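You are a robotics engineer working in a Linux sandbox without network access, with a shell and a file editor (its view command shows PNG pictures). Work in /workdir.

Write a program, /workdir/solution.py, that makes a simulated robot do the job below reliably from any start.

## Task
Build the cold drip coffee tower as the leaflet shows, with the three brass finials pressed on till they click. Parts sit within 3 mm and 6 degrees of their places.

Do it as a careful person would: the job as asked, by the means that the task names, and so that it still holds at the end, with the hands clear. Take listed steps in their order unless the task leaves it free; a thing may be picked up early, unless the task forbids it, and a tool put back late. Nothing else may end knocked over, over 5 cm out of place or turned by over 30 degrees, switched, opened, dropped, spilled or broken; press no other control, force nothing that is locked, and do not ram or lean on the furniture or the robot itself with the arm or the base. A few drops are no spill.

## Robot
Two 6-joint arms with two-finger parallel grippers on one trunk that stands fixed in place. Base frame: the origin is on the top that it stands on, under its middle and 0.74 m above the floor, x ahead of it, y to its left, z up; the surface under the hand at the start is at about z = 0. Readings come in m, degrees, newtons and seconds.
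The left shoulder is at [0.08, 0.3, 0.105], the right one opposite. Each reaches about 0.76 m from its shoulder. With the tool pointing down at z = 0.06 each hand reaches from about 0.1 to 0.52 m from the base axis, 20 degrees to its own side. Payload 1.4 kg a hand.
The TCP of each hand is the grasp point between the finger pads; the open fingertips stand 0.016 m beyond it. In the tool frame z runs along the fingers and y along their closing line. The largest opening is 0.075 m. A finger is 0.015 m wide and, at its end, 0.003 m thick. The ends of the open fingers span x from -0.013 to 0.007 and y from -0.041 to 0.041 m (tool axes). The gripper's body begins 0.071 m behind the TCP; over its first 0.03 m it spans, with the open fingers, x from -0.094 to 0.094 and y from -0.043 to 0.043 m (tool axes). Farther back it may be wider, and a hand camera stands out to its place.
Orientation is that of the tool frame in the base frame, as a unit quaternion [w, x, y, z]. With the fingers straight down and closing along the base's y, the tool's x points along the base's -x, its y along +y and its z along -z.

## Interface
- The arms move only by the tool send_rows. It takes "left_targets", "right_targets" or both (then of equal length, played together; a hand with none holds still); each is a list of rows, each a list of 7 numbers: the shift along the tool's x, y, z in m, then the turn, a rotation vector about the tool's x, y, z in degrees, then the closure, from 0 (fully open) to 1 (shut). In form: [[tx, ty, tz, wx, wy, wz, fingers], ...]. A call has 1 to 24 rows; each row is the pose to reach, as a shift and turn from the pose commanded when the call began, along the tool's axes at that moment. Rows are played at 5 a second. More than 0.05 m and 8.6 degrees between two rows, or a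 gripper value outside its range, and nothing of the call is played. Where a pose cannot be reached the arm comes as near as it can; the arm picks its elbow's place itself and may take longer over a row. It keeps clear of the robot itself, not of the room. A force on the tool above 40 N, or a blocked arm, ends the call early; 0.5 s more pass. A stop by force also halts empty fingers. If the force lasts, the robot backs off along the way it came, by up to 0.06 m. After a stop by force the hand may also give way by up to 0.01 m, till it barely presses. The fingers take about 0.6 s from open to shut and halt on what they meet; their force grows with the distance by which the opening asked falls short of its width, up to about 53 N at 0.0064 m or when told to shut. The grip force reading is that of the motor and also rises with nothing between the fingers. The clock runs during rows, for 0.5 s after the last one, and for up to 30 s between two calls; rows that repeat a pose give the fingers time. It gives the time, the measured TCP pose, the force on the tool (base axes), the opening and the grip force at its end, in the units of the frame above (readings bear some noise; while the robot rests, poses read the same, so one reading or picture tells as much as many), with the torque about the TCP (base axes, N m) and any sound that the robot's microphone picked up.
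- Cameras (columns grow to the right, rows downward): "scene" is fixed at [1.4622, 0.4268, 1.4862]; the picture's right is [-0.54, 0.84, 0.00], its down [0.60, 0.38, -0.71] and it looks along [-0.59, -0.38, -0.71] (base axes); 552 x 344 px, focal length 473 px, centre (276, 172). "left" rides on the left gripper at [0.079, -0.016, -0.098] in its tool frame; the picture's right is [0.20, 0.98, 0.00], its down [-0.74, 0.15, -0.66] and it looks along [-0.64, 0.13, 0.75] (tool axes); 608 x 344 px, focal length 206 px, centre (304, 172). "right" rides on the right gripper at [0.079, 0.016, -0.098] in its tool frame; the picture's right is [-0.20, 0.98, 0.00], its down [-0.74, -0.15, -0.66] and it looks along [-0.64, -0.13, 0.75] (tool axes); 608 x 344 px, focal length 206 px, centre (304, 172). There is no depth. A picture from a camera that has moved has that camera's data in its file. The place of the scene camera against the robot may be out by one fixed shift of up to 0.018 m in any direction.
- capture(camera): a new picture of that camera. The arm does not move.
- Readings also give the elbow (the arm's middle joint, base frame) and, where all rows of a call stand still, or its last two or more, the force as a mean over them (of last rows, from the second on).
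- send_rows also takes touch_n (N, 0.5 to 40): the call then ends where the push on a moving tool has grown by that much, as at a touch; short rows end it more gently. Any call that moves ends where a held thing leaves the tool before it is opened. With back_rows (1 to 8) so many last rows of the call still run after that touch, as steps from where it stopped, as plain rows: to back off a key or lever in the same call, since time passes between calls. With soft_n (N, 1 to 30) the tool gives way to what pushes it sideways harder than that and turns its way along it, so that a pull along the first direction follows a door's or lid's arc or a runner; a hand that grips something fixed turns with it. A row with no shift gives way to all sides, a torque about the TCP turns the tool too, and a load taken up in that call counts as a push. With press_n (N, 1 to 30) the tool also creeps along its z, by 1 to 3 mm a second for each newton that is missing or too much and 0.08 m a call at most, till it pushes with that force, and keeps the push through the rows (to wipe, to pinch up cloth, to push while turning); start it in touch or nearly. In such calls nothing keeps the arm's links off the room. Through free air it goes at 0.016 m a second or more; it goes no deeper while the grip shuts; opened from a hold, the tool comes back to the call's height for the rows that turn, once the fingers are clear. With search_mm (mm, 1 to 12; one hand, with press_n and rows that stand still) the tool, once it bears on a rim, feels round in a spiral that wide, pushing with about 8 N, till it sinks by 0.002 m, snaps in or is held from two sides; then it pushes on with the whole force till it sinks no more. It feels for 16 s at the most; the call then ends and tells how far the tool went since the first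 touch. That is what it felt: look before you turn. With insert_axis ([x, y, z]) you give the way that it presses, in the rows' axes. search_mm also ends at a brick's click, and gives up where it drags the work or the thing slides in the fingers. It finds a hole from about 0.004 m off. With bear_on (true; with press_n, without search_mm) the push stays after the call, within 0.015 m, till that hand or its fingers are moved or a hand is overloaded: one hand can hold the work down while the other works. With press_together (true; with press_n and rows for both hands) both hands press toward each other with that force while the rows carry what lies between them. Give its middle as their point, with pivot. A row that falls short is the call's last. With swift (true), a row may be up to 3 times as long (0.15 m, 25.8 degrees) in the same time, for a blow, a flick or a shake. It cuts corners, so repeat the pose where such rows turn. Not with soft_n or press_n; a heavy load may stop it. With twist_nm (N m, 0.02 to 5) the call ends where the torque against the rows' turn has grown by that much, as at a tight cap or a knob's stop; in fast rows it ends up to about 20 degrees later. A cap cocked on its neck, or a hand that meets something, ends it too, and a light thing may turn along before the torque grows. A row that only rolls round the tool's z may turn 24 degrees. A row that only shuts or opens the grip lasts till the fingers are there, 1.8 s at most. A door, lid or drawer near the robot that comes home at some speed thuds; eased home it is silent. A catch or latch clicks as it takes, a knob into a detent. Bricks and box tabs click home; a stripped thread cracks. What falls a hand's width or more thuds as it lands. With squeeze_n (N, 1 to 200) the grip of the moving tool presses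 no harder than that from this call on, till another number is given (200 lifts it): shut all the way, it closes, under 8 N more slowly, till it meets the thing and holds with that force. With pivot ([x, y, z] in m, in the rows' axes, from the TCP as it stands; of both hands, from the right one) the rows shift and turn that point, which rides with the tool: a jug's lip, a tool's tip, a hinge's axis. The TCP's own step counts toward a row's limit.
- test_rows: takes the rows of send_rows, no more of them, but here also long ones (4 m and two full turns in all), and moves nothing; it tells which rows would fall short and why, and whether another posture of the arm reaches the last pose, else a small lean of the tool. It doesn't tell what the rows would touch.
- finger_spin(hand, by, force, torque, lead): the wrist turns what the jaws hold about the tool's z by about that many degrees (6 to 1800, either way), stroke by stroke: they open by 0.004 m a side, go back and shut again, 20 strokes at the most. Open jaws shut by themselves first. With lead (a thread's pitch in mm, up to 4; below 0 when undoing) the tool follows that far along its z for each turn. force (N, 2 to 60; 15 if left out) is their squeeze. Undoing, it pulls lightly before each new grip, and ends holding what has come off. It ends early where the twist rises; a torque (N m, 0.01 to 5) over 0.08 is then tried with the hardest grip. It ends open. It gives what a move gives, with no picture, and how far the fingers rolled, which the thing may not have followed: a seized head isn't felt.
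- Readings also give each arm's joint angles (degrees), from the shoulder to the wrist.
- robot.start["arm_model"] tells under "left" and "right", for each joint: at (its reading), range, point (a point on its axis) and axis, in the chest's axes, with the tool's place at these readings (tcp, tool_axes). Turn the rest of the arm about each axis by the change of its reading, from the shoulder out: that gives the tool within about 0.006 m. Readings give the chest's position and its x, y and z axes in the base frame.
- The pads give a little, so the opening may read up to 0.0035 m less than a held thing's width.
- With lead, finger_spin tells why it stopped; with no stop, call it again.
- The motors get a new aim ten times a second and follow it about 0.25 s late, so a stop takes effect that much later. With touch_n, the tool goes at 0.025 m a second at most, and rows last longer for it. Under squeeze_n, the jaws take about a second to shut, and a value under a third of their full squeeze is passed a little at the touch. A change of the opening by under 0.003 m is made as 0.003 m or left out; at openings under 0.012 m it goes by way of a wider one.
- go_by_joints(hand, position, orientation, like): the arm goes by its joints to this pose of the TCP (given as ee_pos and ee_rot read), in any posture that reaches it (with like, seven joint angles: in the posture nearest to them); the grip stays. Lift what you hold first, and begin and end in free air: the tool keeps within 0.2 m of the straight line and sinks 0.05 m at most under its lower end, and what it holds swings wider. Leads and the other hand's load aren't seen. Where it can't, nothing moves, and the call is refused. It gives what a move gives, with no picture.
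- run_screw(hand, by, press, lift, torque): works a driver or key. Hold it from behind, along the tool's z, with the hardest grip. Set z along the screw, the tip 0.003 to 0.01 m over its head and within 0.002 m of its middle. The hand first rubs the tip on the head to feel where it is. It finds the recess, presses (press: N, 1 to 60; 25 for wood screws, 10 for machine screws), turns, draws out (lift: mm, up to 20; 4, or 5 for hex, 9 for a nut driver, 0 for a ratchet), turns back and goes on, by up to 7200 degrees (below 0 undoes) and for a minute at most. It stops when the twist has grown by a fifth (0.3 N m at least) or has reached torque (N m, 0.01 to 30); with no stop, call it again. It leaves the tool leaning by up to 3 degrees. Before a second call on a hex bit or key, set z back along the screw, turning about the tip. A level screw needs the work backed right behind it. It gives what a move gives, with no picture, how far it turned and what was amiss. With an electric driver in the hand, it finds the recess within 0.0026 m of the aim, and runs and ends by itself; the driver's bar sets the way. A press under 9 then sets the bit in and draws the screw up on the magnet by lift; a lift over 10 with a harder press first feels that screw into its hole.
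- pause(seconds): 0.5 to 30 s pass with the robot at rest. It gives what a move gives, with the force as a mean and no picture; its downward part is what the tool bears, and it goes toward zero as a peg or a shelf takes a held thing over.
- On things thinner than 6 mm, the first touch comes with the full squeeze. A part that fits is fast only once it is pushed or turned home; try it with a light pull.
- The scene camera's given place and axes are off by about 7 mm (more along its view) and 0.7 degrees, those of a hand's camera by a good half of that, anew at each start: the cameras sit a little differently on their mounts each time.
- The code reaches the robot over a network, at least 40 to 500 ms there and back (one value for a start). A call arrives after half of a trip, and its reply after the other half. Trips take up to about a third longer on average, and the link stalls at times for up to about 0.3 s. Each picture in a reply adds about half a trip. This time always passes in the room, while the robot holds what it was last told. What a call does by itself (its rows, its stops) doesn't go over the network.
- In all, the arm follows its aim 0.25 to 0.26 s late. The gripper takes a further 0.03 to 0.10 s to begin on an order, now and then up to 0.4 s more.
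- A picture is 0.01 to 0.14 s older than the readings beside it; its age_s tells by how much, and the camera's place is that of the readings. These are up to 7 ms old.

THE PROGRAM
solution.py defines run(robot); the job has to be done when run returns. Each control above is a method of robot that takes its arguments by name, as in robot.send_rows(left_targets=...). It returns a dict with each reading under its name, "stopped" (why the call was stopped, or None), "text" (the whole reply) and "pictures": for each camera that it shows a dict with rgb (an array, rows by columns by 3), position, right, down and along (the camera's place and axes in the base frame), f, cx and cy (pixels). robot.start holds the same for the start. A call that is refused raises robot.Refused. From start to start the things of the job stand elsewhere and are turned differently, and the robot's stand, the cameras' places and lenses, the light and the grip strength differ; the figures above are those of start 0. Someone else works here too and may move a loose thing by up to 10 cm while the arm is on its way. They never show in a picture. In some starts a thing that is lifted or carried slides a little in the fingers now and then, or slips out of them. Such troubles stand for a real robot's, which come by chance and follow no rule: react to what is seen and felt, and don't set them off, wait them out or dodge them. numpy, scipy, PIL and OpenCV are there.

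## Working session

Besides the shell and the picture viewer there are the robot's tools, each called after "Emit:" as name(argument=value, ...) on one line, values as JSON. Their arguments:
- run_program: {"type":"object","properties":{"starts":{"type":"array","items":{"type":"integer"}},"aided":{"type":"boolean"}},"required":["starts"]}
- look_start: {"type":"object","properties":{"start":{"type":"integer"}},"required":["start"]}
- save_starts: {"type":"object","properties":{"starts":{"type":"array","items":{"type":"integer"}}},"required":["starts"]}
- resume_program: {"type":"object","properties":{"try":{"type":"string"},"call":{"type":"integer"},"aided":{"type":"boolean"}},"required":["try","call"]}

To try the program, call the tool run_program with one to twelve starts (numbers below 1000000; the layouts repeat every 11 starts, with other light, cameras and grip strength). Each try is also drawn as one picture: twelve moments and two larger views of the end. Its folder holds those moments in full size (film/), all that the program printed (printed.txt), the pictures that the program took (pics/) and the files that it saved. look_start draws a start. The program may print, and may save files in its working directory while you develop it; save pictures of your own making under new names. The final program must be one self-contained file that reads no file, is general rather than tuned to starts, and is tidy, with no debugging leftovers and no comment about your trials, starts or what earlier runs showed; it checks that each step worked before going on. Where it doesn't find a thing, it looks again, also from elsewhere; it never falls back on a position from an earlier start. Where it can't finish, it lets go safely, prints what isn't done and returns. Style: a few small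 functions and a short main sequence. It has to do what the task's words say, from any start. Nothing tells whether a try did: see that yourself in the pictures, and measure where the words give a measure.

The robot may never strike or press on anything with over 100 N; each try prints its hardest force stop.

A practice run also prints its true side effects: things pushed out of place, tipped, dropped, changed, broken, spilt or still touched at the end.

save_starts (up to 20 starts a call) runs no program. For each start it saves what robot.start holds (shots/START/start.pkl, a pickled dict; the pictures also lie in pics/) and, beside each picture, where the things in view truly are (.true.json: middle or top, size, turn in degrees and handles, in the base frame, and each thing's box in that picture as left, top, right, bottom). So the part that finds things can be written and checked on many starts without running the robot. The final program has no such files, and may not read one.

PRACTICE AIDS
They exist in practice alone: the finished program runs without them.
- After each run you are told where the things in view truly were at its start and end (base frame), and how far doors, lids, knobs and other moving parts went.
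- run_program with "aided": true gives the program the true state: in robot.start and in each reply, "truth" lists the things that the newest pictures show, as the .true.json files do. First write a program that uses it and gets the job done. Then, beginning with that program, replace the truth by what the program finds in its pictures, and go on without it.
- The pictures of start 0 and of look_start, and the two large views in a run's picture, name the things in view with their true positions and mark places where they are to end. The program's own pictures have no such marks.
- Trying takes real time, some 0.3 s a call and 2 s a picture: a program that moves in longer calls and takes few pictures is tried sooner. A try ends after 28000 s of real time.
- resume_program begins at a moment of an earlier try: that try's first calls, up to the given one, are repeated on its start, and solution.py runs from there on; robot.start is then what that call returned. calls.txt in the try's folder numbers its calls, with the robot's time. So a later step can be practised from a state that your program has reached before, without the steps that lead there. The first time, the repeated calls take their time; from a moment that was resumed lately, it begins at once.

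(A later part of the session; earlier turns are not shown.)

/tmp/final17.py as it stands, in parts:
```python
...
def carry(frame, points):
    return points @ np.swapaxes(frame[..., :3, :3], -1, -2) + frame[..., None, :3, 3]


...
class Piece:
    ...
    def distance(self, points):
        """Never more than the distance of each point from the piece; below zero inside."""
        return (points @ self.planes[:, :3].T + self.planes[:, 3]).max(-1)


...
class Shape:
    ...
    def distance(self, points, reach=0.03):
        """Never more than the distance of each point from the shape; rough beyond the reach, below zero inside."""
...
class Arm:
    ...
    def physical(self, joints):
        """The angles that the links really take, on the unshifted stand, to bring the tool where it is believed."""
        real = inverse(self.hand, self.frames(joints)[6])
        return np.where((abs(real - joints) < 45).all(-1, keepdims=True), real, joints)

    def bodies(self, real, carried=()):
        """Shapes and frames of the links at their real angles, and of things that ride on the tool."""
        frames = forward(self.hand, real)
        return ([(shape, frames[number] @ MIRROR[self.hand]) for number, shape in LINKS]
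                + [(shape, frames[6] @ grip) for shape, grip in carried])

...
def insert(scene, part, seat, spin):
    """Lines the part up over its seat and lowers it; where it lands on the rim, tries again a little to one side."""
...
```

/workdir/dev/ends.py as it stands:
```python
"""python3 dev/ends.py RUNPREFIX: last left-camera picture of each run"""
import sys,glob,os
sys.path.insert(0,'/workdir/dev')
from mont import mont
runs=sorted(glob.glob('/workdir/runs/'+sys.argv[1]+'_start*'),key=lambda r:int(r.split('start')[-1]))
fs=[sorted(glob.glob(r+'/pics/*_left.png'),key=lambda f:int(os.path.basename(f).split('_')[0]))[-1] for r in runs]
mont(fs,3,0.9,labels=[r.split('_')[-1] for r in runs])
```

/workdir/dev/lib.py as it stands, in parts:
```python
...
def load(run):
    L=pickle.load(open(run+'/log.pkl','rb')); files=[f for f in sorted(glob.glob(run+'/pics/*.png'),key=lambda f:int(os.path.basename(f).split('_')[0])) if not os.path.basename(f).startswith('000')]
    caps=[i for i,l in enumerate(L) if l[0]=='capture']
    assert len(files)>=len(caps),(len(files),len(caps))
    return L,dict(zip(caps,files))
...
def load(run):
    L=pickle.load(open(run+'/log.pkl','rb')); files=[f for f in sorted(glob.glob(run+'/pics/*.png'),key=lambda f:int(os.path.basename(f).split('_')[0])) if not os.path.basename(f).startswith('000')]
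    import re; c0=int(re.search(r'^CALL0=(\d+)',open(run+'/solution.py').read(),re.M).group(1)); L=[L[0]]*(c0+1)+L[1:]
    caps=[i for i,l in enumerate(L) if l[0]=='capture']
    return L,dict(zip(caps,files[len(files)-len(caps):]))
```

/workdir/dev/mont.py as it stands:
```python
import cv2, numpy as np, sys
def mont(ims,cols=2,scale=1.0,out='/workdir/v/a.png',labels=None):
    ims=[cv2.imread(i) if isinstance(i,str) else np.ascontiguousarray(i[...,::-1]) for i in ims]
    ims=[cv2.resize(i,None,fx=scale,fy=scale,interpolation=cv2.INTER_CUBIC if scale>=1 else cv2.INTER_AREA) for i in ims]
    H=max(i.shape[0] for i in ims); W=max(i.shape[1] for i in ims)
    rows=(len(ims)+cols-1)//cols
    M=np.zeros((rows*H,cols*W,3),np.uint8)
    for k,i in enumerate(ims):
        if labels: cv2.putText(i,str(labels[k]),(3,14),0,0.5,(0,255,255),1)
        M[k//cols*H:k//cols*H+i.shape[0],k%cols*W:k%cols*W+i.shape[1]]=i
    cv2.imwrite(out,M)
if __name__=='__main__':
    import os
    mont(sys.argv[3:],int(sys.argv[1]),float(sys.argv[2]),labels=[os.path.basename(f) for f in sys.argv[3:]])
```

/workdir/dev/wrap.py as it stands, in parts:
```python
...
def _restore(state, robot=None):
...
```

Emit:
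run_program(starts=[143,199,145,146,147,148,149,150,151,152,153,210])

```text
start 143: the program ran to its end; ended at 1530 s after 791 calls; force stops 0; side effects: none; picture: runs/074_start143/film.png
truly, at the start (base frame, m): tower base middle [0.26, -0.222, 0.012], turned 88.0 degrees; drip dish middle [0.482, -0.194, 0.008], turned 124.0 degrees; small carafe middle [0.336, -0.058, 0.044], turned 60.0 degrees; white funnel middle [0.221, -0.066, 0.012], turned 111.0 degrees; pale post middle [0.345, -0.621, 0.091], turned 77.0 degrees; dark post middle [0.334, -0.67, 0.091], turned 77.0 degrees; pale post middle [0.297, -0.61, 0.091], turned 77.0 degrees; dark post middle [0.285, -0.659, 0.091], turned 77.0 degrees; pale post middle [0.248, -0.599, 0.091], turned 77.0 degrees; dark post middle [0.237, -0.647, 0.091], turned 77.0 degrees; tower shelf middle [0.448, -0.403, 0.006], turned 79.0 degrees; tower shelf middle [0.228, -0.442, 0.006], turned 87.0 degrees; coffee cylinder middle [0.463, -0.049, 0.048], turned 75.0 degrees; steel filter middle [0.334, 0.062, 0.031], turned 105.0 degrees; red spreader middle [0.189, 0.04, 0.01], turned 107.0 degrees; water globe middle [0.433, 0.149, 0.049], turned 73.0 degrees
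truly, at the end (base frame, m): tower base middle [0.261, -0.217, 0.012], turned 68.0 degrees; drip dish middle [0.277, -0.222, 0.027], turned 115.0 degrees; small carafe middle [0.276, -0.223, 0.066], turned 39.0 degrees; pale post middle [0.285, -0.291, 0.093], turned 114.0 degrees; dark post middle [0.214, -0.197, 0.23], turned -172.0 degrees; pale post middle [0.214, -0.197, 0.093], turned 128.0 degrees; dark post middle [0.33, -0.182, 0.23], turned 128.0 degrees; pale post middle [0.33, -0.182, 0.093], turned 112.0 degrees; dark post middle [0.286, -0.291, 0.23], turned 98.0 degrees; tower shelf middle [0.261, -0.217, 0.282], turned 68.0 degrees; tower shelf middle [0.278, -0.24, 0.155], turned -173.0 degrees; coffee cylinder middle [0.277, -0.223, 0.189], turned 112.0 degrees; steel filter middle [0.278, -0.223, 0.196], turned 67.0 degrees; red spreader middle [0.276, -0.223, 0.239], turned 70.0 degrees; water globe middle [0.275, -0.224, 0.321], turned 93.0 degrees; globe lid middle [0.274, -0.224, 0.372], turned 66.0 degrees
coffee cylinder: the coffee cylinder is not where it was
The tower is built.

start 199: the program ran to its end; ended at 1486 s after 951 calls; force stops 0; side effects: none; picture: runs/074_start199/film.png
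truly, at the start (base frame, m): tower base middle [0.219, -0.272, 0.012], turned 81.0 degrees; drip dish middle [0.428, -0.171, 0.008], turned 99.0 degrees; small carafe middle [0.303, -0.104, 0.044], turned 74.0 degrees; white funnel middle [0.204, -0.096, 0.012], turned 115.0 degrees; pale post middle [0.241, -0.617, 0.091], turned 99.0 degrees; dark post middle [0.249, -0.667, 0.091], turned 99.0 degrees; pale post middle [0.191, -0.625, 0.091], turned 99.0 degrees; dark post middle [0.199, -0.675, 0.091], turned 99.0 degrees; pale post middle [0.142, -0.633, 0.091], turned 99.0 degrees; dark post middle [0.15, -0.683, 0.091], turned 99.0 degrees; tower shelf middle [0.403, -0.516, 0.006], turned 101.0 degrees; tower shelf middle [0.165, -0.475, 0.006], turned 93.0 degrees; coffee cylinder middle [0.436, 0.003, 0.048], turned 103.0 degrees; steel filter middle [0.335, 0.007, 0.031], turned 76.0 degrees; red spreader middle [0.189, 0.018, 0.01], turned 89.0 degrees; water globe middle [0.397, 0.11, 0.049], turned 104.0 degrees
truly, at the end (base frame, m): tower base middle [0.253, -0.261, 0.012], turned 59.0 degrees; drip dish middle [0.267, -0.27, 0.027], turned 170.0 degrees; small carafe middle [0.268, -0.27, 0.066], turned 45.0 degrees; pale post middle [0.266, -0.338, 0.093], turned 90.0 degrees; dark post middle [0.266, -0.338, 0.23], turned -121.0 degrees; dark post middle [0.327, -0.237, 0.23], turned -120.0 degrees; pale post middle [0.326, -0.237, 0.093], turned -106.0 degrees; dark post middle [0.209, -0.235, 0.23], turned -103.0 degrees; tower shelf middle [0.267, -0.287, 0.282], turned 179.0 degrees; tower shelf middle [0.253, -0.261, 0.155], turned 59.0 degrees; coffee cylinder middle [0.268, -0.27, 0.189], turned 75.0 degrees; steel filter middle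 [0.269, -0.271, 0.196], turned 48.0 degrees; red spreader middle [0.268, -0.27, 0.239], turned 27.0 degrees; water globe middle [0.267, -0.27, 0.321], turned 105.0 degrees; globe lid middle [0.268, -0.27, 0.372], turned -2.0 degrees; drip needle middle [0.267, -0.271, 0.338], turned 178.0 degrees
drip dish: the part has slipped out of the fingers
drip dish: the part has slipped out of the fingers
drip dish: the drip dish is not where it was
needle: stopped in row 6 (right hand): the arm was blocked; the commanded pose is now the measured one
The tower is built.

start 145: the program ran to its end; ended at 1304 s after 784 calls; force stops 0; side effects: none; picture: runs/074_start145/film.png
truly, at the start (base frame, m): tower base middle [0.298, -0.283, 0.012], turned 87.0 degrees; drip dish middle [0.414, -0.106, 0.008], turned 89.0 degrees; white funnel middle [0.128, -0.193, 0.012], turned 62.0 degrees; pale post middle [0.226, -0.615, 0.091], turned 105.0 degrees; dark post middle [0.239, -0.663, 0.091], turned 105.0 degrees; pale post middle [0.177, -0.628, 0.091], turned 105.0 degrees; dark post middle [0.19, -0.676, 0.091], turned 105.0 degrees; pale post middle [0.129, -0.641, 0.091], turned 105.0 degrees; dark post middle [0.142, -0.689, 0.091], turned 105.0 degrees; tower shelf middle [0.386, -0.496, 0.006], turned 87.0 degrees; tower shelf middle [0.208, -0.475, 0.006], turned 90.0 degrees; coffee cylinder middle [0.445, -0.005, 0.048], turned 103.0 degrees; steel filter middle [0.318, -0.013, 0.031], turned 68.0 degrees; red spreader middle [0.201, 0.007, 0.01], turned 98.0 degrees; water globe middle [0.405, 0.136, 0.049], turned 75.0 degrees; globe lid middle [0.191, 0.121, 0.009], turned 116.0 degrees
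truly, at the end (base frame, m): tower base middle [0.298, -0.283, 0.012], turned 87.0 degrees; drip dish middle [0.314, -0.284, 0.027], turned 85.0 degrees; small carafe middle [0.315, -0.285, 0.066], turned 69.0 degrees; pale post middle [0.345, -0.345, 0.093], turned 86.0 degrees; dark post middle [0.345, -0.345, 0.23], turned -93.0 degrees; dark post middle [0.352, -0.228, 0.23], turned -92.0 degrees; pale post middle [0.352, -0.228, 0.093], turned -79.0 degrees; dark post middle [0.248, -0.281, 0.23], turned -122.0 degrees; tower shelf middle [0.299, -0.284, 0.282], turned 87.0 degrees; tower shelf middle [0.298, -0.284, 0.155], turned 87.0 degrees; coffee cylinder middle [0.315, -0.285, 0.189], turned 73.0 degrees; steel filter middle [0.317, -0.285, 0.196], turned 21.0 degrees; water globe middle [0.316, -0.285, 0.321], turned 29.0 degrees; globe lid middle [0.315, -0.285, 0.372], turned 36.0 degrees; drip needle middle [0.315, -0.285, 0.338], turned -173.0 degrees; brass finial middle [0.345, -0.345, 0.302], turned -164.0 degrees
drip dish: the drip dish is not where it was
The tower is built.

start 146: the program ran to its end; ended at 1257 s after 821 calls; force stops 0; side effects: none; picture: runs/074_start146/film.png
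truly, at the start (base frame, m): tower base middle [0.24, -0.267, 0.012], turned 101.0 degrees; drip dish middle [0.398, -0.137, 0.008], turned 84.0 degrees; small carafe middle [0.294, -0.092, 0.044], turned 98.0 degrees; white funnel middle [0.183, -0.113, 0.012], turned 79.0 degrees; pale post middle [0.359, -0.615, 0.091], turned 86.0 degrees; dark post middle [0.356, -0.664, 0.091], turned 86.0 degrees; pale post middle [0.31, -0.611, 0.091], turned 86.0 degrees; dark post middle [0.306, -0.661, 0.091], turned 86.0 degrees; pale post middle [0.26, -0.607, 0.091], turned 86.0 degrees; dark post middle [0.256, -0.657, 0.091], turned 86.0 degrees; tower shelf middle [0.411, -0.471, 0.006], turned 96.0 degrees; tower shelf middle [0.217, -0.481, 0.006], turned 90.0 degrees; coffee cylinder middle [0.391, 0.05, 0.048], turned 94.0 degrees; steel filter middle [0.298, 0.016, 0.031], turned 107.0 degrees; red spreader middle [0.146, 0.017, 0.01], turned 101.0 degrees; water globe middle [0.4, 0.15, 0.049], turned 82.0 degrees
truly, at the end (base frame, m): tower base middle [0.284, -0.275, 0.012], turned 126.0 degrees; drip dish middle [0.298, -0.265, 0.027], turned 75.0 degrees; small carafe middle [0.297, -0.266, 0.066], turned 60.0 degrees; white funnel middle [0.296, -0.266, 0.114], turned 41.0 degrees; pale post middle [0.36, -0.293, 0.093], turned 65.0 degrees; dark post middle [0.243, -0.304, 0.23], turned 140.0 degrees; dark post middle [0.291, -0.198, 0.23], turned 113.0 degrees; pale post middle [0.243, -0.304, 0.093], turned 170.0 degrees; dark post middle [0.36, -0.293, 0.23], turned 83.0 degrees; tower shelf middle [0.284, -0.275, 0.282], turned 126.0 degrees; tower shelf middle [0.284, -0.275, 0.155], turned 126.0 degrees; coffee cylinder middle [0.298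, -0.265, 0.189], turned 56.0 degrees; steel filter middle [0.298, -0.264, 0.196], turned 67.0 degrees; red spreader middle [0.298, -0.265, 0.239], turned -56.0 degrees; water globe middle [0.298, -0.266, 0.321], turned 42.0 degrees; globe lid middle [0.297, -0.266, 0.372], turned -55.0 degrees
The tower is built.

start 147: the program ran to its end; ended at 1392 s after 847 calls; force stops 0; side effects: none; picture: runs/074_start147/film.png
truly, at the start (base frame, m): tower base middle [0.253, -0.288, 0.012], turned 87.0 degrees; drip dish middle [0.451, -0.189, 0.008], turned 92.0 degrees; small carafe middle [0.277, -0.106, 0.044], turned 70.0 degrees; white funnel middle [0.159, -0.109, 0.012], turned 74.0 degrees; pale post middle [0.243, -0.641, 0.091], turned 96.0 degrees; dark post middle [0.248, -0.691, 0.091], turned 96.0 degrees; pale post middle [0.193, -0.646, 0.091], turned 96.0 degrees; dark post middle [0.198, -0.696, 0.091], turned 96.0 degrees; pale post middle [0.144, -0.651, 0.091], turned 96.0 degrees; dark post middle [0.148, -0.701, 0.091], turned 96.0 degrees; tower shelf middle [0.397, -0.514, 0.006], turned 84.0 degrees; tower shelf middle [0.19, -0.507, 0.006], turned 91.0 degrees; coffee cylinder middle [0.443, -0.058, 0.048], turned 75.0 degrees; steel filter middle [0.297, 0.019, 0.031], turned 65.0 degrees; red spreader middle [0.191, 0.018, 0.01], turned 71.0 degrees; water globe middle [0.408, 0.143, 0.049], turned 69.0 degrees
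truly, at the end (base frame, m): tower base middle [0.287, -0.274, 0.012], turned 63.0 degrees; drip dish middle [0.302, -0.282, 0.027], turned 66.0 degrees; small carafe middle [0.302, -0.281, 0.066], turned 29.0 degrees; pale post middle [0.359, -0.245, 0.093], turned 110.0 degrees; dark post middle [0.359, -0.244, 0.23], turned -118.0 degrees; pale post middle [0.242, -0.251, 0.093], turned 170.0 degrees; dark post middle [0.241, -0.251, 0.23], turned -118.0 degrees; tower shelf middle [0.287, -0.274, 0.282], turned 63.0 degrees; tower shelf middle [0.303, -0.298, 0.155], turned -177.0 degrees; coffee cylinder middle [0.301, -0.282, 0.189], turned 49.0 degrees; steel filter middle [0.302, -0.282, 0.196], turned 9.0 degrees; red spreader middle [0.301, -0.282, 0.239], turned 0.0 degrees; water globe middle [0.302, -0.281, 0.321], turned 12.0 degrees; globe lid middle [0.301, -0.281, 0.372], turned -2.0 degrees; drip needle middle [0.301, -0.281, 0.338], turned -175.0 degrees; brass finial middle [0.305, -0.349, 0.302], turned 173.0 degrees
The tower is built.

start 148: the program ran to its end; ended at 1603 s after 840 calls; force stops 0; side effects: none; picture: runs/074_start148/film.png
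truly, at the start (base frame, m): tower base middle [0.231, -0.28, 0.012], turned 100.0 degrees; drip dish middle [0.335, -0.112, 0.008], turned 84.0 degrees; small carafe middle [0.196, -0.09, 0.044], turned 98.0 degrees; pale post middle [0.164, -0.597, 0.091], turned 92.0 degrees; dark post middle [0.166, -0.647, 0.091], turned 92.0 degrees; pale post middle [0.114, -0.599, 0.091], turned 92.0 degrees; dark post middle [0.116, -0.649, 0.091], turned 92.0 degrees; pale post middle [0.064, -0.6, 0.091], turned 92.0 degrees; dark post middle [0.066, -0.65, 0.091], turned 92.0 degrees; tower shelf middle [0.299, -0.496, 0.006], turned 87.0 degrees; tower shelf middle [0.108, -0.475, 0.006], turned 90.0 degrees; water globe middle [0.325, 0.098, 0.049], turned 62.0 degrees; globe lid middle [0.105, 0.079, 0.009], turned 90.0 degrees; drip needle middle [0.018, -0.653, 0.065], turned 92.0 degrees; brass finial middle [0.168, -0.697, 0.036], turned 92.0 degrees; brass finial middle [0.118, -0.699, 0.036], turned 92.0 degrees
truly, at the end (base frame, m): tower base middle [0.277, -0.288, 0.012], turned 124.0 degrees; drip dish middle [0.291, -0.279, 0.027], turned 42.0 degrees; small carafe middle [0.289, -0.279, 0.066], turned 45.0 degrees; white funnel middle [0.29, -0.278, 0.114], turned -69.0 degrees; pale post middle [0.234, -0.316, 0.093], turned -162.0 degrees; dark post middle [0.352, -0.308, 0.23], turned -130.0 degrees; pale post middle [0.285, -0.21, 0.093], turned 170.0 degrees; dark post middle [0.286, -0.21, 0.23], turned -116.0 degrees; pale post middle [0.352, -0.308, 0.093], turned -86.0 degrees; dark post middle [0.234, -0.316, 0.23], turned -146.0 degrees; tower shelf middle [0.276, -0.287, 0.282], turned 124.0 degrees; tower shelf middle [0.276, -0.287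, 0.155], turned 124.0 degrees; coffee cylinder middle [0.291, -0.277, 0.189], turned 52.0 degrees; steel filter middle [0.291, -0.277, 0.196], turned 23.0 degrees; red spreader middle [0.291, -0.278, 0.239], turned -45.0 degrees; water globe middle [0.29, -0.279, 0.321], turned 4.0 degrees
funnel: the funnel is not where it was
The tower is built.

start 149: the program ran to its end; ended at 1287 s after 838 calls; force stops 0; side effects: none; picture: runs/074_start149/film.png
truly, at the start (base frame, m): tower base middle [0.305, -0.274, 0.012], turned 92.0 degrees; drip dish middle [0.394, -0.122, 0.008], turned 94.0 degrees; small carafe middle [0.291, -0.117, 0.044], turned 73.0 degrees; white funnel middle [0.199, -0.107, 0.012], turned 81.0 degrees; pale post middle [0.268, -0.6, 0.091], turned 92.0 degrees; dark post middle [0.27, -0.65, 0.091], turned 92.0 degrees; pale post middle [0.218, -0.602, 0.091], turned 92.0 degrees; dark post middle [0.22, -0.652, 0.091], turned 92.0 degrees; pale post middle [0.168, -0.604, 0.091], turned 92.0 degrees; dark post middle [0.17, -0.654, 0.091], turned 92.0 degrees; tower shelf middle [0.396, -0.493, 0.006], turned 93.0 degrees; tower shelf middle [0.184, -0.465, 0.006], turned 90.0 degrees; coffee cylinder middle [0.416, -0.024, 0.048], turned 101.0 degrees; steel filter middle [0.333, 0.008, 0.031], turned 97.0 degrees; water globe middle [0.395, 0.108, 0.049], turned 114.0 degrees; globe lid middle [0.264, 0.096, 0.009], turned 92.0 degrees
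truly, at the end (base frame, m): tower base middle [0.305, -0.274, 0.012], turned 92.0 degrees; drip dish middle [0.321, -0.274, 0.027], turned 67.0 degrees; small carafe middle [0.321, -0.273, 0.066], turned 66.0 degrees; pale post middle [0.358, -0.331, 0.093], turned 94.0 degrees; dark post middle [0.254, -0.277, 0.23], turned 154.0 degrees; pale post middle [0.254, -0.277, 0.093], turned 152.0 degrees; dark post middle [0.353, -0.214, 0.23], turned 155.0 degrees; pale post middle [0.353, -0.213, 0.093], turned 136.0 degrees; dark post middle [0.358, -0.33, 0.23], turned 124.0 degrees; tower shelf middle [0.305, -0.274, 0.282], turned 93.0 degrees; tower shelf middle [0.331, -0.288, 0.155], turned -147.0 degrees; coffee cylinder middle [0.322, -0.272, 0.189], turned 60.0 degrees; steel filter middle [0.322, -0.273, 0.196], turned 56.0 degrees; red spreader middle [0.321, -0.272, 0.239], turned -54.0 degrees; water globe middle [0.321, -0.274, 0.321], turned 67.0 degrees; globe lid middle [0.321, -0.275, 0.372], turned 31.0 degrees
carafe: the carafe is not where it was
The tower is built.

start 150: the program ran to its end; ended at 1476 s after 801 calls; force stops 0; side effects: none; picture: runs/074_start150/film.png
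truly, at the start (base frame, m): tower base middle [0.26, -0.216, 0.012], turned 96.0 degrees; drip dish middle [0.404, -0.051, 0.008], turned 74.0 degrees; small carafe middle [0.438, -0.177, 0.044], turned 86.0 degrees; white funnel middle [0.19, -0.057, 0.012], turned 87.0 degrees; pale post middle [0.305, -0.578, 0.091], turned 120.0 degrees; dark post middle [0.33, -0.621, 0.091], turned 120.0 degrees; pale post middle [0.262, -0.603, 0.091], turned 120.0 degrees; dark post middle [0.287, -0.646, 0.091], turned 120.0 degrees; pale post middle [0.219, -0.628, 0.091], turned 120.0 degrees; dark post middle [0.244, -0.671, 0.091], turned 120.0 degrees; tower shelf middle [0.447, -0.346, 0.006], turned 83.0 degrees; tower shelf middle [0.226, -0.43, 0.006], turned 97.0 degrees; coffee cylinder middle [0.488, 0.07, 0.048], turned 94.0 degrees; steel filter middle [0.371, 0.051, 0.031], turned 117.0 degrees; red spreader middle [0.27, 0.026, 0.01], turned 60.0 degrees; water globe middle [0.47, 0.159, 0.049], turned 88.0 degrees
truly, at the end (base frame, m): tower base middle [0.261, -0.21, 0.012], turned 72.0 degrees; drip dish middle [0.277, -0.216, 0.027], turned 26.0 degrees; small carafe middle [0.275, -0.215, 0.066], turned 97.0 degrees; pale post middle [0.29, -0.282, 0.093], turned 118.0 degrees; dark post middle [0.29, -0.282, 0.23], turned -108.0 degrees; pale post middle [0.327, -0.17, 0.093], turned 117.0 degrees; dark post middle [0.327, -0.17, 0.23], turned -107.0 degrees; pale post middle [0.212, -0.195, 0.093], turned 178.0 degrees; dark post middle [0.212, -0.195, 0.23], turned -77.0 degrees; tower shelf middle [0.26, -0.211, 0.282], turned 72.0 degrees; tower shelf middle [0.279, -0.232, 0.155], turned -168.0 degrees; coffee cylinder middle [0.276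, -0.215, 0.189], turned 78.0 degrees; steel filter middle [0.277, -0.215, 0.196], turned 100.0 degrees; red spreader middle [0.276, -0.215, 0.239], turned 27.0 degrees; water globe middle [0.275, -0.215, 0.321], turned 116.0 degrees; globe lid middle [0.275, -0.215, 0.372], turned 46.0 degrees
finial 3: the part has slipped out of the fingers
The tower is built.

start 151: the program ran to its end; ended at 1268 s after 837 calls; force stops 0; side effects: none; picture: runs/074_start151/film.png
truly, at the start (base frame, m): tower base middle [0.245, -0.266, 0.012], turned 95.0 degrees; drip dish middle [0.429, -0.214, 0.008], turned 107.0 degrees; small carafe middle [0.274, -0.114, 0.044], turned 106.0 degrees; white funnel middle [0.111, -0.158, 0.012], turned 81.0 degrees; pale post middle [0.354, -0.635, 0.091], turned 78.0 degrees; dark post middle [0.344, -0.684, 0.091], turned 78.0 degrees; pale post middle [0.305, -0.625, 0.091], turned 78.0 degrees; dark post middle [0.295, -0.673, 0.091], turned 78.0 degrees; pale post middle [0.257, -0.614, 0.091], turned 78.0 degrees; dark post middle [0.246, -0.663, 0.091], turned 78.0 degrees; tower shelf middle [0.42, -0.451, 0.006], turned 91.0 degrees; tower shelf middle [0.182, -0.468, 0.006], turned 99.0 degrees; coffee cylinder middle [0.435, -0.042, 0.048], turned 94.0 degrees; steel filter middle [0.319, 0.009, 0.031], turned 86.0 degrees; red spreader middle [0.102, -0.073, 0.01], turned 100.0 degrees; water globe middle [0.373, 0.141, 0.049], turned 112.0 degrees
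truly, at the end (base frame, m): tower base middle [0.265, -0.234, 0.012], turned 71.0 degrees; drip dish middle [0.281, -0.239, 0.027], turned 103.0 degrees; small carafe middle [0.281, -0.24, 0.066], turned 60.0 degrees; pale post middle [0.294, -0.306, 0.093], turned 98.0 degrees; dark post middle [0.217, -0.218, 0.23], turned 162.0 degrees; pale post middle [0.217, -0.217, 0.093], turned 146.0 degrees; dark post middle [0.332, -0.194, 0.23], turned 131.0 degrees; pale post middle [0.332, -0.194, 0.093], turned 114.0 degrees; dark post middle [0.294, -0.306, 0.23], turned 102.0 degrees; tower shelf middle [0.265, -0.234, 0.282], turned 71.0 degrees; tower shelf middle [0.284, -0.256, 0.155], turned -169.0 degrees; coffee cylinder middle [0.281, -0.24, 0.189], turned 78.0 degrees; steel filter middle [0.281, -0.239, 0.196], turned 54.0 degrees; red spreader middle [0.281, -0.239, 0.239], turned -24.0 degrees; water globe middle [0.28, -0.239, 0.321], turned 79.0 degrees; globe lid middle [0.279, -0.24, 0.372], turned 2.0 degrees
carafe: the carafe is not where it was
The tower is built.

start 152: the program ran to its end; ended at 1584 s after 1017 calls; force stops 0; side effects: none; picture: runs/074_start152/film.png
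truly, at the start (base frame, m): tower base middle [0.232, -0.283, 0.012], turned 93.0 degrees; drip dish middle [0.286, -0.115, 0.008], turned 79.0 degrees; small carafe middle [0.176, -0.121, 0.044], turned 112.0 degrees; white funnel middle [-0.048, -0.234, 0.012], turned 69.0 degrees; pale post middle [0.249, -0.635, 0.091], turned 100.0 degrees; dark post middle [0.257, -0.684, 0.091], turned 100.0 degrees; pale post middle [0.2, -0.643, 0.091], turned 100.0 degrees; dark post middle [0.208, -0.693, 0.091], turned 100.0 degrees; pale post middle [0.15, -0.652, 0.091], turned 100.0 degrees; dark post middle [0.159, -0.701, 0.091], turned 100.0 degrees; tower shelf middle [0.284, -0.476, 0.006], turned 93.0 degrees; tower shelf middle [0.074, -0.477, 0.006], turned 86.0 degrees; coffee cylinder middle [0.313, 0.005, 0.048], turned 85.0 degrees; water globe middle [0.316, 0.106, 0.049], turned 82.0 degrees; globe lid middle [0.077, 0.082, 0.009], turned 75.0 degrees; drip needle middle [0.112, -0.71, 0.065], turned 100.0 degrees
truly, at the end (base frame, m): tower base middle [0.268, -0.263, 0.012], turned 68.0 degrees; drip dish middle [0.284, -0.268, 0.027], turned 43.0 degrees; small carafe middle [0.283, -0.269, 0.066], turned 78.0 degrees; pale post middle [0.221, -0.244, 0.093], turned 159.0 degrees; dark post middle [0.294, -0.336, 0.23], turned -96.0 degrees; pale post middle [0.337, -0.227, 0.093], turned 175.0 degrees; dark post middle [0.338, -0.227, 0.23], turned -107.0 degrees; pale post middle [0.294, -0.336, 0.093], turned -112.0 degrees; dark post middle [0.221, -0.245, 0.23], turned -111.0 degrees; tower shelf middle [0.269, -0.263, 0.282], turned 69.0 degrees; tower shelf middle [0.286, -0.286, 0.155], turned -172.0 degrees; coffee cylinder middle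 [0.284, -0.27, 0.189], turned 50.0 degrees; steel filter middle [0.283, -0.271, 0.196], turned 51.0 degrees; red spreader middle [0.284, -0.271, 0.239], turned -58.0 degrees; water globe middle [0.284, -0.269, 0.321], turned 32.0 degrees; globe lid middle [0.284, -0.27, 0.372], turned 119.0 degrees
lid: the lid needs another hold
The tower is built.

start 153: the program ran to its end; ended at 1492 s after 799 calls; force stops 0; side effects: none; picture: runs/074_start153/film.png
truly, at the start (base frame, m): tower base middle [0.307, -0.285, 0.012], turned 95.0 degrees; drip dish middle [0.412, -0.109, 0.008], turned 98.0 degrees; white funnel middle [0.135, -0.096, 0.012], turned 68.0 degrees; pale post middle [0.28, -0.614, 0.091], turned 104.0 degrees; dark post middle [0.291, -0.663, 0.091], turned 104.0 degrees; pale post middle [0.231, -0.626, 0.091], turned 104.0 degrees; dark post middle [0.243, -0.674, 0.091], turned 104.0 degrees; pale post middle [0.182, -0.638, 0.091], turned 104.0 degrees; dark post middle [0.194, -0.686, 0.091], turned 104.0 degrees; tower shelf middle [0.404, -0.485, 0.006], turned 91.0 degrees; tower shelf middle [0.13, -0.473, 0.006], turned 89.0 degrees; coffee cylinder middle [0.388, -0.008, 0.048], turned 86.0 degrees; steel filter middle [0.295, 0.02, 0.031], turned 100.0 degrees; red spreader middle [0.173, 0.016, 0.01], turned 86.0 degrees; water globe middle [0.351, 0.139, 0.049], turned 90.0 degrees; globe lid middle [0.214, 0.128, 0.009], turned 87.0 degrees
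truly, at the end (base frame, m): tower base middle [0.307, -0.285, 0.012], turned 95.0 degrees; drip dish middle [0.325, -0.285, 0.027], turned 84.0 degrees; small carafe middle [0.325, -0.284, 0.066], turned 49.0 degrees; pale post middle [0.363, -0.339, 0.093], turned 95.0 degrees; dark post middle [0.363, -0.339, 0.23], turned -84.0 degrees; pale post middle [0.352, -0.222, 0.093], turned 139.0 degrees; dark post middle [0.352, -0.222, 0.23], turned -85.0 degrees; pale post middle [0.256, -0.29, 0.093], turned -175.0 degrees; dark post middle [0.256, -0.29, 0.23], turned -129.0 degrees; tower shelf middle [0.307, -0.285, 0.282], turned 95.0 degrees; tower shelf middle [0.333, -0.297, 0.155], turned -145.0 degrees; coffee cylinder middle [0.323, -0.284, 0.189], turned 46.0 degrees; steel filter middle [0.323, -0.283, 0.196], turned 46.0 degrees; red spreader middle [0.323, -0.283, 0.239], turned 16.0 degrees; water globe middle [0.324, -0.285, 0.321], turned 34.0 degrees; globe lid middle [0.324, -0.285, 0.372], turned 17.0 degrees
drip dish: the drip dish is not where it was
The tower is built.

start 210: the program ran to its end; ended at 1622 s after 864 calls; force stops 0; side effects: none; picture: runs/074_start210/film.png
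truly, at the start (base frame, m): tower base middle [0.219, -0.272, 0.012], turned 81.0 degrees; drip dish middle [0.428, -0.171, 0.008], turned 99.0 degrees; small carafe middle [0.303, -0.104, 0.044], turned 74.0 degrees; white funnel middle [0.204, -0.096, 0.012], turned 115.0 degrees; pale post middle [0.241, -0.617, 0.091], turned 99.0 degrees; dark post middle [0.249, -0.667, 0.091], turned 99.0 degrees; pale post middle [0.191, -0.625, 0.091], turned 99.0 degrees; dark post middle [0.199, -0.675, 0.091], turned 99.0 degrees; pale post middle [0.142, -0.633, 0.091], turned 99.0 degrees; dark post middle [0.15, -0.683, 0.091], turned 99.0 degrees; tower shelf middle [0.403, -0.516, 0.006], turned 101.0 degrees; tower shelf middle [0.165, -0.475, 0.006], turned 93.0 degrees; coffee cylinder middle [0.436, 0.003, 0.048], turned 103.0 degrees; steel filter middle [0.335, 0.007, 0.031], turned 76.0 degrees; red spreader middle [0.189, 0.018, 0.01], turned 89.0 degrees; water globe middle [0.397, 0.11, 0.049], turned 104.0 degrees
truly, at the end (base frame, m): tower base middle [0.259, -0.263, 0.012], turned 57.0 degrees; drip dish middle [0.274, -0.271, 0.027], turned 63.0 degrees; small carafe middle [0.273, -0.272, 0.066], turned 42.0 degrees; pale post middle [0.216, -0.235, 0.093], turned 163.0 degrees; dark post middle [0.333, -0.241, 0.23], turned -122.0 degrees; pale post middle [0.333, -0.241, 0.093], turned -107.0 degrees; dark post middle [0.216, -0.235, 0.23], turned -105.0 degrees; tower shelf middle [0.272, -0.289, 0.282], turned 177.0 degrees; tower shelf middle [0.259, -0.263, 0.155], turned 57.0 degrees; coffee cylinder middle [0.273, -0.272, 0.189], turned 69.0 degrees; steel filter middle [0.275, -0.272, 0.196], turned 45.0 degrees; water globe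 middle [0.273, -0.273, 0.321], turned 57.0 degrees; globe lid middle [0.272, -0.274, 0.372], turned -2.0 degrees; drip needle middle [0.272, -0.274, 0.338], turned 162.0 degrees; brass finial middle [0.27, -0.34, 0.302], turned -152.0 degrees; brass finial middle [0.333, -0.241, 0.302], turned -144.0 degrees
drip dish: the drip dish is not where it was
needle: stopped in row 2 (right hand): the arm was blocked; the commanded pose is now the measured one
The tower is built.
```

```bash
cd /workdir; python3 dev/ends.py 074; grep -n "blocked" -B6 -A6 runs/074_start199/calls.txt | cut -c1-200 | head -40; tail -5 runs/074_start210/calls.txt
```

```text
860 1604.7 s send_rows
861 1610.3 s send_rows
862 1613.9 s send_rows
863 1619.6 s send_rows
864 1621.4 s send_rows
```

View /workdir/v/a.png

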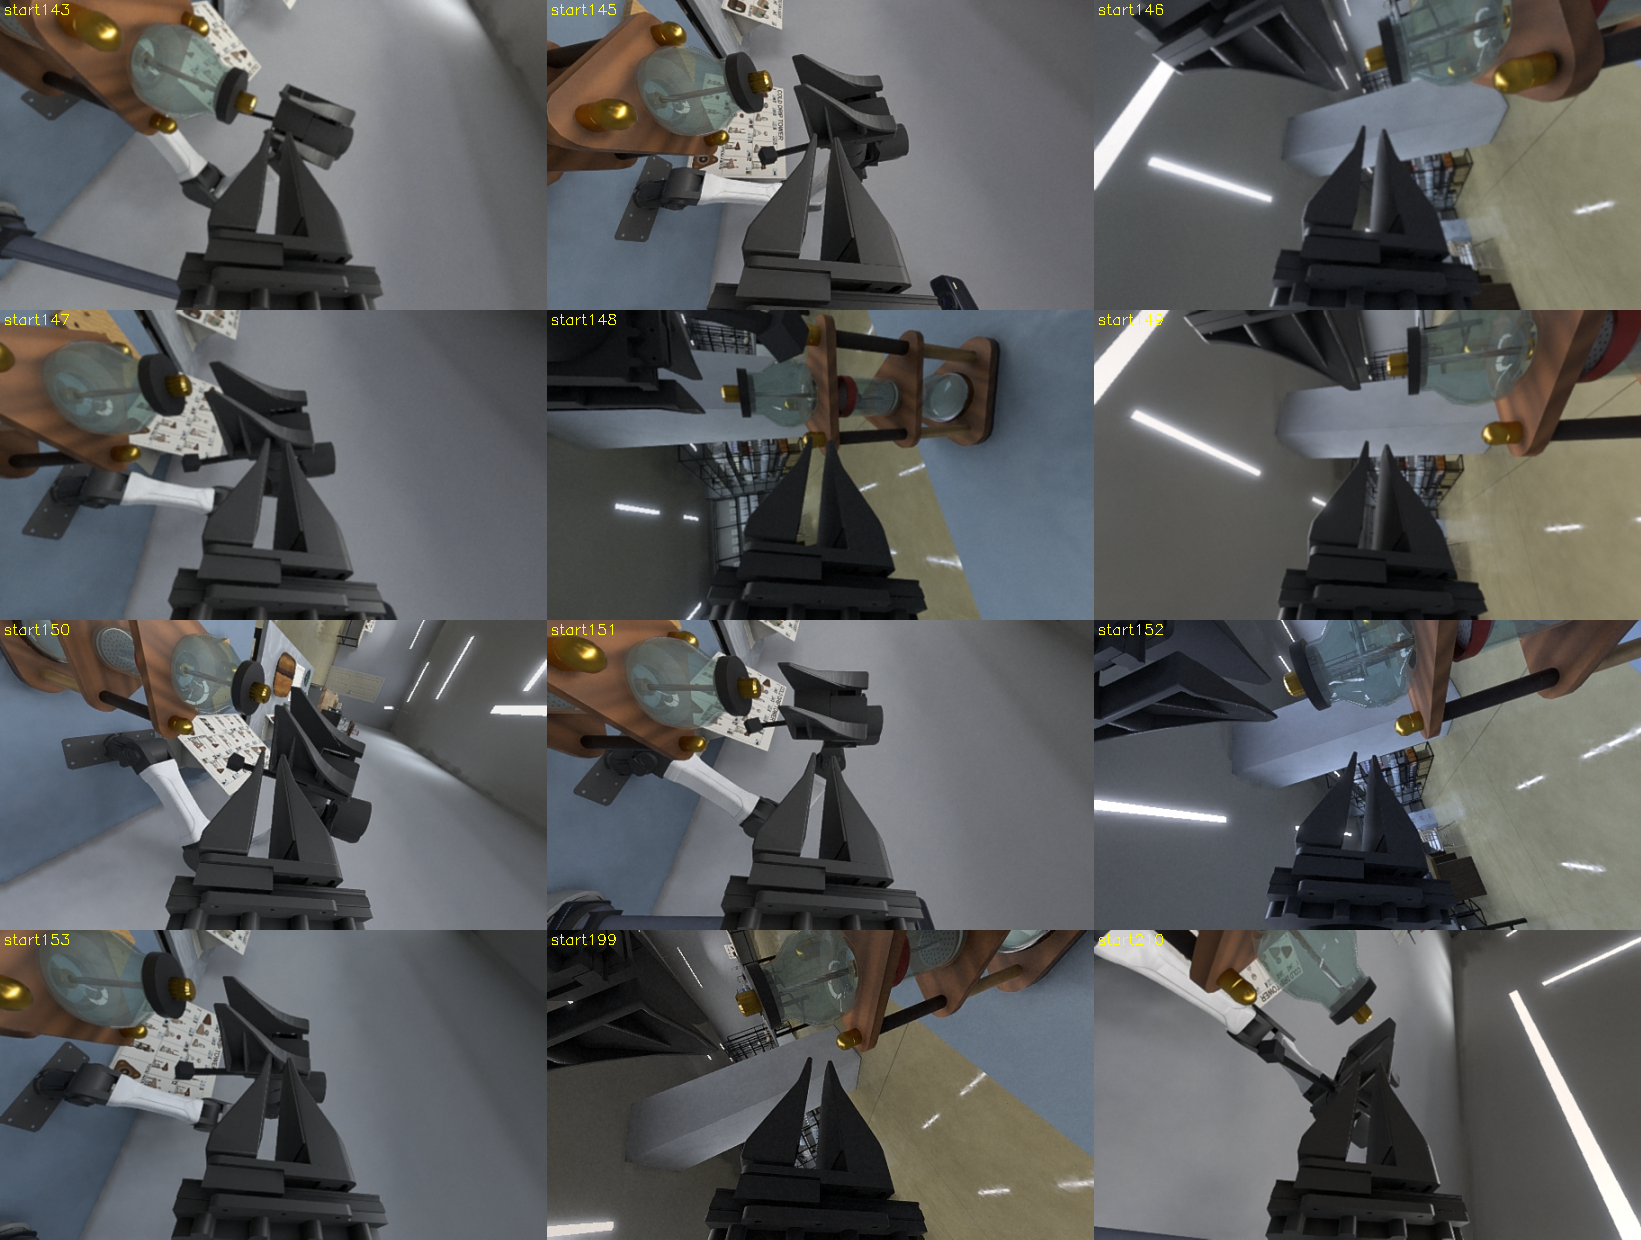

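```bash
cd /workdir; for r in 199 210; do echo $r; tail -125 runs/074_start$r/calls.txt | awk '{printf "%s:%s:%s ", $1,$2,substr($4,1,4)}'; echo; done
cat > /tmp/r7.py <<'E'
import sys; sys.path.insert(0,'/workdir/dev')
from lib import *
from lib import _restore
for run,cs in (('073_start166',(841,844,847,850,853,877,880)),('073_start188',(831,834,837))):
  L=pickle.load(open(f'runs/{run}/log.pkl','rb'))
  for c in cs:
    sc=_restore(pickle.load(open(f'runs/{run}/snap/{c+1:03d}_left.pkl','rb'))); a=sc.arms['right']
    real=a.physical(a.true_joints); b=a.bodies(real,[(a.fingers.shape,np.eye(4))]); out=[]
    for k,(sh,po) in enumerate(b):
        d=carry(po,sh.dots); g=[(t.shape.distance(carry(inv(t.pose),d),1).min(),t.built or t.kind) for t in sc.things if t.known and t is not a.load]
        out.append((k,round(1000*min(g)[0]),min(g)[1]))
    print(run,c,a.joints,real.round(1),(a.command-a.joints).round(1),L[c-1][2]['right_ft_force'],[o for o in out if o[1]<40])
E
OMP_NUM_THREADS=1 python3 /tmp/r7.py
```

```text
199
827:1277.0:capt 828:1277.2:capt 829:1283.2:send 830:1284.2:send 831:1285.4:send 832:1291.3:send 833:1293.7:send 834:1293.8:capt 835:1295.1:send 836:1295.2:capt 837:1296.2:send 838:1297.0:send 839:1298.2:send 840:1300.0:send 841:1300.1:capt 842:1305.9:send 843:1308.0:send 844:1313.6:send 845:1315.8:send 846:1315.8:capt 847:1315.9:capt 848:1317.9:send 849:1318.7:send 850:1319.5:send 851:1319.5:capt 852:1319.7:capt 853:1321.3:send 854:1322.1:send 855:1322.9:send 856:1323.0:capt 857:1323.1:capt 858:1325.2:send 859:1325.3:capt 860:1325.4:capt 861:1327.3:send 862:1328.9:send 863:1329.0:capt 864:1329.1:capt 865:1335.2:send 866:1337.4:send 867:1339.2:send 868:1345.2:send 869:1347.7:send 870:1347.8:capt 871:1349.1:send 872:1350.5:send 873:1350.6:capt 874:1351.7:send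 875:1352.4:send 876:1353.6:send 877:1355.0:send 878:1355.8:send 879:1358.2:send 880:1360.5:send 881:1362.0:send 882:1362.8:send 883:1363.6:go_b 884:1369.8:send 885:1375.2:send 886:1380.4:send 887:1386.0:send 888:1387.6:send 889:1387.6:capt 890:1387.7:capt 891:1393.8:send 892:1395.2:send 893:1396.2:send 894:1396.3:capt 895:1396.4:capt 896:1403.0:send 897:1404.2:send 898:1404.2:capt 899:1404.3:capt 900:1407.8:send 901:1408.6:send 902:1409.5:send 903:1409.6:capt 904:1409.7:capt 905:1416.5:send 906:1417.2:send 907:1417.3:capt 908:1417.4:capt 909:1420.2:send 910:1421.0:send 911:1422.3:send 912:1422.4:capt 913:1422.5:capt 914:1429.2:send 915:1430.3:send 916:1430.4:capt 917:1430.5:capt 918:1433.8:send 919:1435.2:send 920:1436.0:send 921:1436.0:capt 922:1436.1:capt 923:1442.6:send 924:1444.4:send 925:1444.5:capt 926:1444.6:capt 927:1446.7:send 928:1447.7:send 929:1448.7:send 930:1448.7:capt 931:1448.8:capt 932:1451.4:send 933:1451.4:capt 934:1451.5:capt 935:1455.5:send 936:1455.6:capt 937:1455.7:capt 938:1459.3:send 939:1459.4:capt 940:1459.5:capt 941:1463.4:send 942:1463.4:capt 943:1463.5:capt 944:1465.9:send 945:1467.7:send 946:1467.7:capt 947:1467.8:capt 948:1474.2:send 949:1479.6:send 950:1481.4:send 951:1486.4:send 
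210
740:1384.0:send 741:1385.5:send 742:1385.8:capt 743:1386.3:capt 744:1390.2:send 745:1390.5:capt 746:1391.0:capt 747:1393.8:send 748:1395.9:send 749:1396.2:capt 750:1396.8:capt 751:1403.2:send 752:1404.6:send 753:1406.0:send 754:1412.1:send 755:1414.2:send 756:1414.5:capt 757:1416.2:send 758:1416.5:capt 759:1418.0:send 760:1419.5:send 761:1421.5:send 762:1421.9:capt 763:1428.2:send 764:1429.2:send 765:1435.2:send 766:1437.8:send 767:1438.2:capt 768:1438.7:capt 769:1441.0:send 770:1442.0:send 771:1442.4:capt 772:1442.9:capt 773:1445.2:send 774:1445.5:capt 775:1446.0:capt 776:1448.5:send 777:1448.8:capt 778:1449.3:capt 779:1451.7:send 780:1453.5:send 781:1453.9:capt 782:1454.4:capt 783:1460.9:send 784:1463.6:send 785:1465.8:send 786:1471.9:send 787:1474.5:send 788:1474.8:capt 789:1476.8:send 790:1477.1:capt 791:1478.7:send 792:1479.7:send 793:1481.0:send 794:1482.9:send 795:1484.3:send 796:1486.4:send 797:1487.5:send 798:1489.4:send 799:1490.5:go_b 800:1492.5:send 801:1492.9:capt 802:1494.6:send 803:1494.9:capt 804:1496.5:send 805:1497.9:send 806:1499.8:send 807:1502.4:send 808:1504.5:send 809:1504.8:capt 810:1511.5:send 811:1517.1:send 812:1519.6:send 813:1525.6:send 814:1527.2:send 815:1527.6:capt 816:1528.1:capt 817:1532.2:send 818:1533.5:send 819:1534.9:send 820:1535.2:capt 821:1535.7:capt 822:1542.8:send 823:1544.3:send 824:1544.6:capt 825:1545.1:capt 826:1549.5:send 827:1550.8:send 828:1552.0:send 829:1552.4:capt 830:1552.9:capt 831:1559.9:send 832:1561.7:send 833:1562.1:capt 834:1562.6:capt 835:1565.4:send 836:1566.6:send 837:1567.9:send 838:1568.2:capt 839:1568.7:capt 840:1571.9:send 841:1572.2:capt 842:1572.8:capt 843:1576.8:send 844:1577.1:capt 845:1577.6:capt 846:1581.7:send 847:1582.0:capt 848:1582.5:capt 849:1585.0:send 850:1585.4:capt 851:1585.9:capt 852:1589.9:send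 853:1590.3:capt 854:1590.8:capt 855:1593.3:send 856:1595.5:send 857:1596.8:send 858:1597.1:capt 859:1597.6:capt 860:1604.7:send 861:1610.3:send 862:1613.9:send 863:1619.6:send 864:1621.4:send 
073_start166 841 [ 59.3 -31.6  72.8  63.5 155.9  18.9] [ 36.3 -35.7  81.2  56.  132.    7.4] [-0.2 -0.6  0.7 -1.8  0.1 -0.8] [-2.5, 2.2, 1.5] []
073_start166 844 [ 59.4 -38.5  85.9  54.9 156.   16.8] [ 36.5 -41.6  93.   48.8 132.1   6.6] [-0.9  0.1 -0.6  0.1 -0.7 -0.1] [0.7, 0.2, 0.1] [(5, 35, 'lid')]
073_start166 847 [ 62.2 -44.1  97.4  51.6 159.1  20.1] [ 38.2 -47.5 103.9  43.7 134.4   7.9] [-0.5  0.1  0.3  0.   0.  -0.9] [-0.8, -0.3, 0.6] [(0, 26, 'leaflet'), (1, 25, 'leaflet'), (3, 30, 'globe'), (4, 27, 'upper shelf'), (5, 3, 'lid')]
073_start166 850 [ 62.9 -44.2  98.5  51.  159.8  19.8] [ 38.7 -47.6 103.9  43.1 134.8   7.5] [-1.  -0.   1.   0.5 -0.6 -1.9] [-1.9, 0.9, 0.1] [(0, 25, 'leaflet'), (1, 23, 'leaflet'), (3, 30, 'globe'), (4, 27, 'upper shelf'), (5, 6, 'lid')]
073_start166 853 [ 62.7 -45.2 100.5  47.6 159.2  17.1] [ 38.6 -48.3 105.1  41.5 134.3   6.6] [-0.3  0.5  0.8  3.9  0.2 -0.1] [-0.3, -1.4, 1.9] [(0, 23, 'leaflet'), (1, 22, 'leaflet'), (3, 30, 'globe'), (4, 25, 'upper shelf'), (5, 5, 'lid')]
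073_start166 877 [ 62.8 -41.4  90.9  51.6 160.   16.1] [ 37.3 -44.5  96.7  45.4 133.3   5.2] [-0.9 -0.2 -0.1 -0.8 -0.2 -1. ] [0.8, 0.3, -3.6] [(0, 35, 'leaflet'), (1, 35, 'leaflet'), (4, 38, 'finial 3'), (5, 34, 'lid')]
073_start166 880 [ 62.9 -46.9 101.2  46.8 160.3  16.9] [ 37.1 -49.6 106.4  40.6 133.    5.7] [-1.3 -0.3  0.5 -1.  -0.2 -2.1] [-0.1, 0.5, 0.9] [(0, 19, 'leaflet'), (1, 18, 'leaflet'), (3, 30, 'lid'), (4, 23, 'upper shelf'), (5, 4, 'lid')]
073_start188 831 [ 61.4 -27.3  67.1  72.9 159.   27.3] [ 39.5 -32.5  78.4  58.9 137.5  10.8] [-0.7  0.1 -0.7  0.3 -0.  -0.2] [-0.5, 0.2, -1.3] []
073_start188 834 [ 61.4 -32.4  77.6  69.9 158.7  29.5] [ 39.4 -37.1  87.9  55.4 137.3  11.9] [-1.2 -0.5  0.4 -1.2 -0.5 -1.2] [-1.1, 1.6, -0.8] [(5, 33, 'lid')]
073_start188 837 [ 60.9 -39.   90.7  63.4 158.3  29.1] [ 38.9 -42.9  99.7  49.6 136.9  11.5] [-1.  -1.   1.  -2.6 -0.  -2.3] [-1.2, 0.2, 0.9] [(3, 31, 'globe'), (4, 31, 'finial 3'), (5, -2, 'lid')]
```

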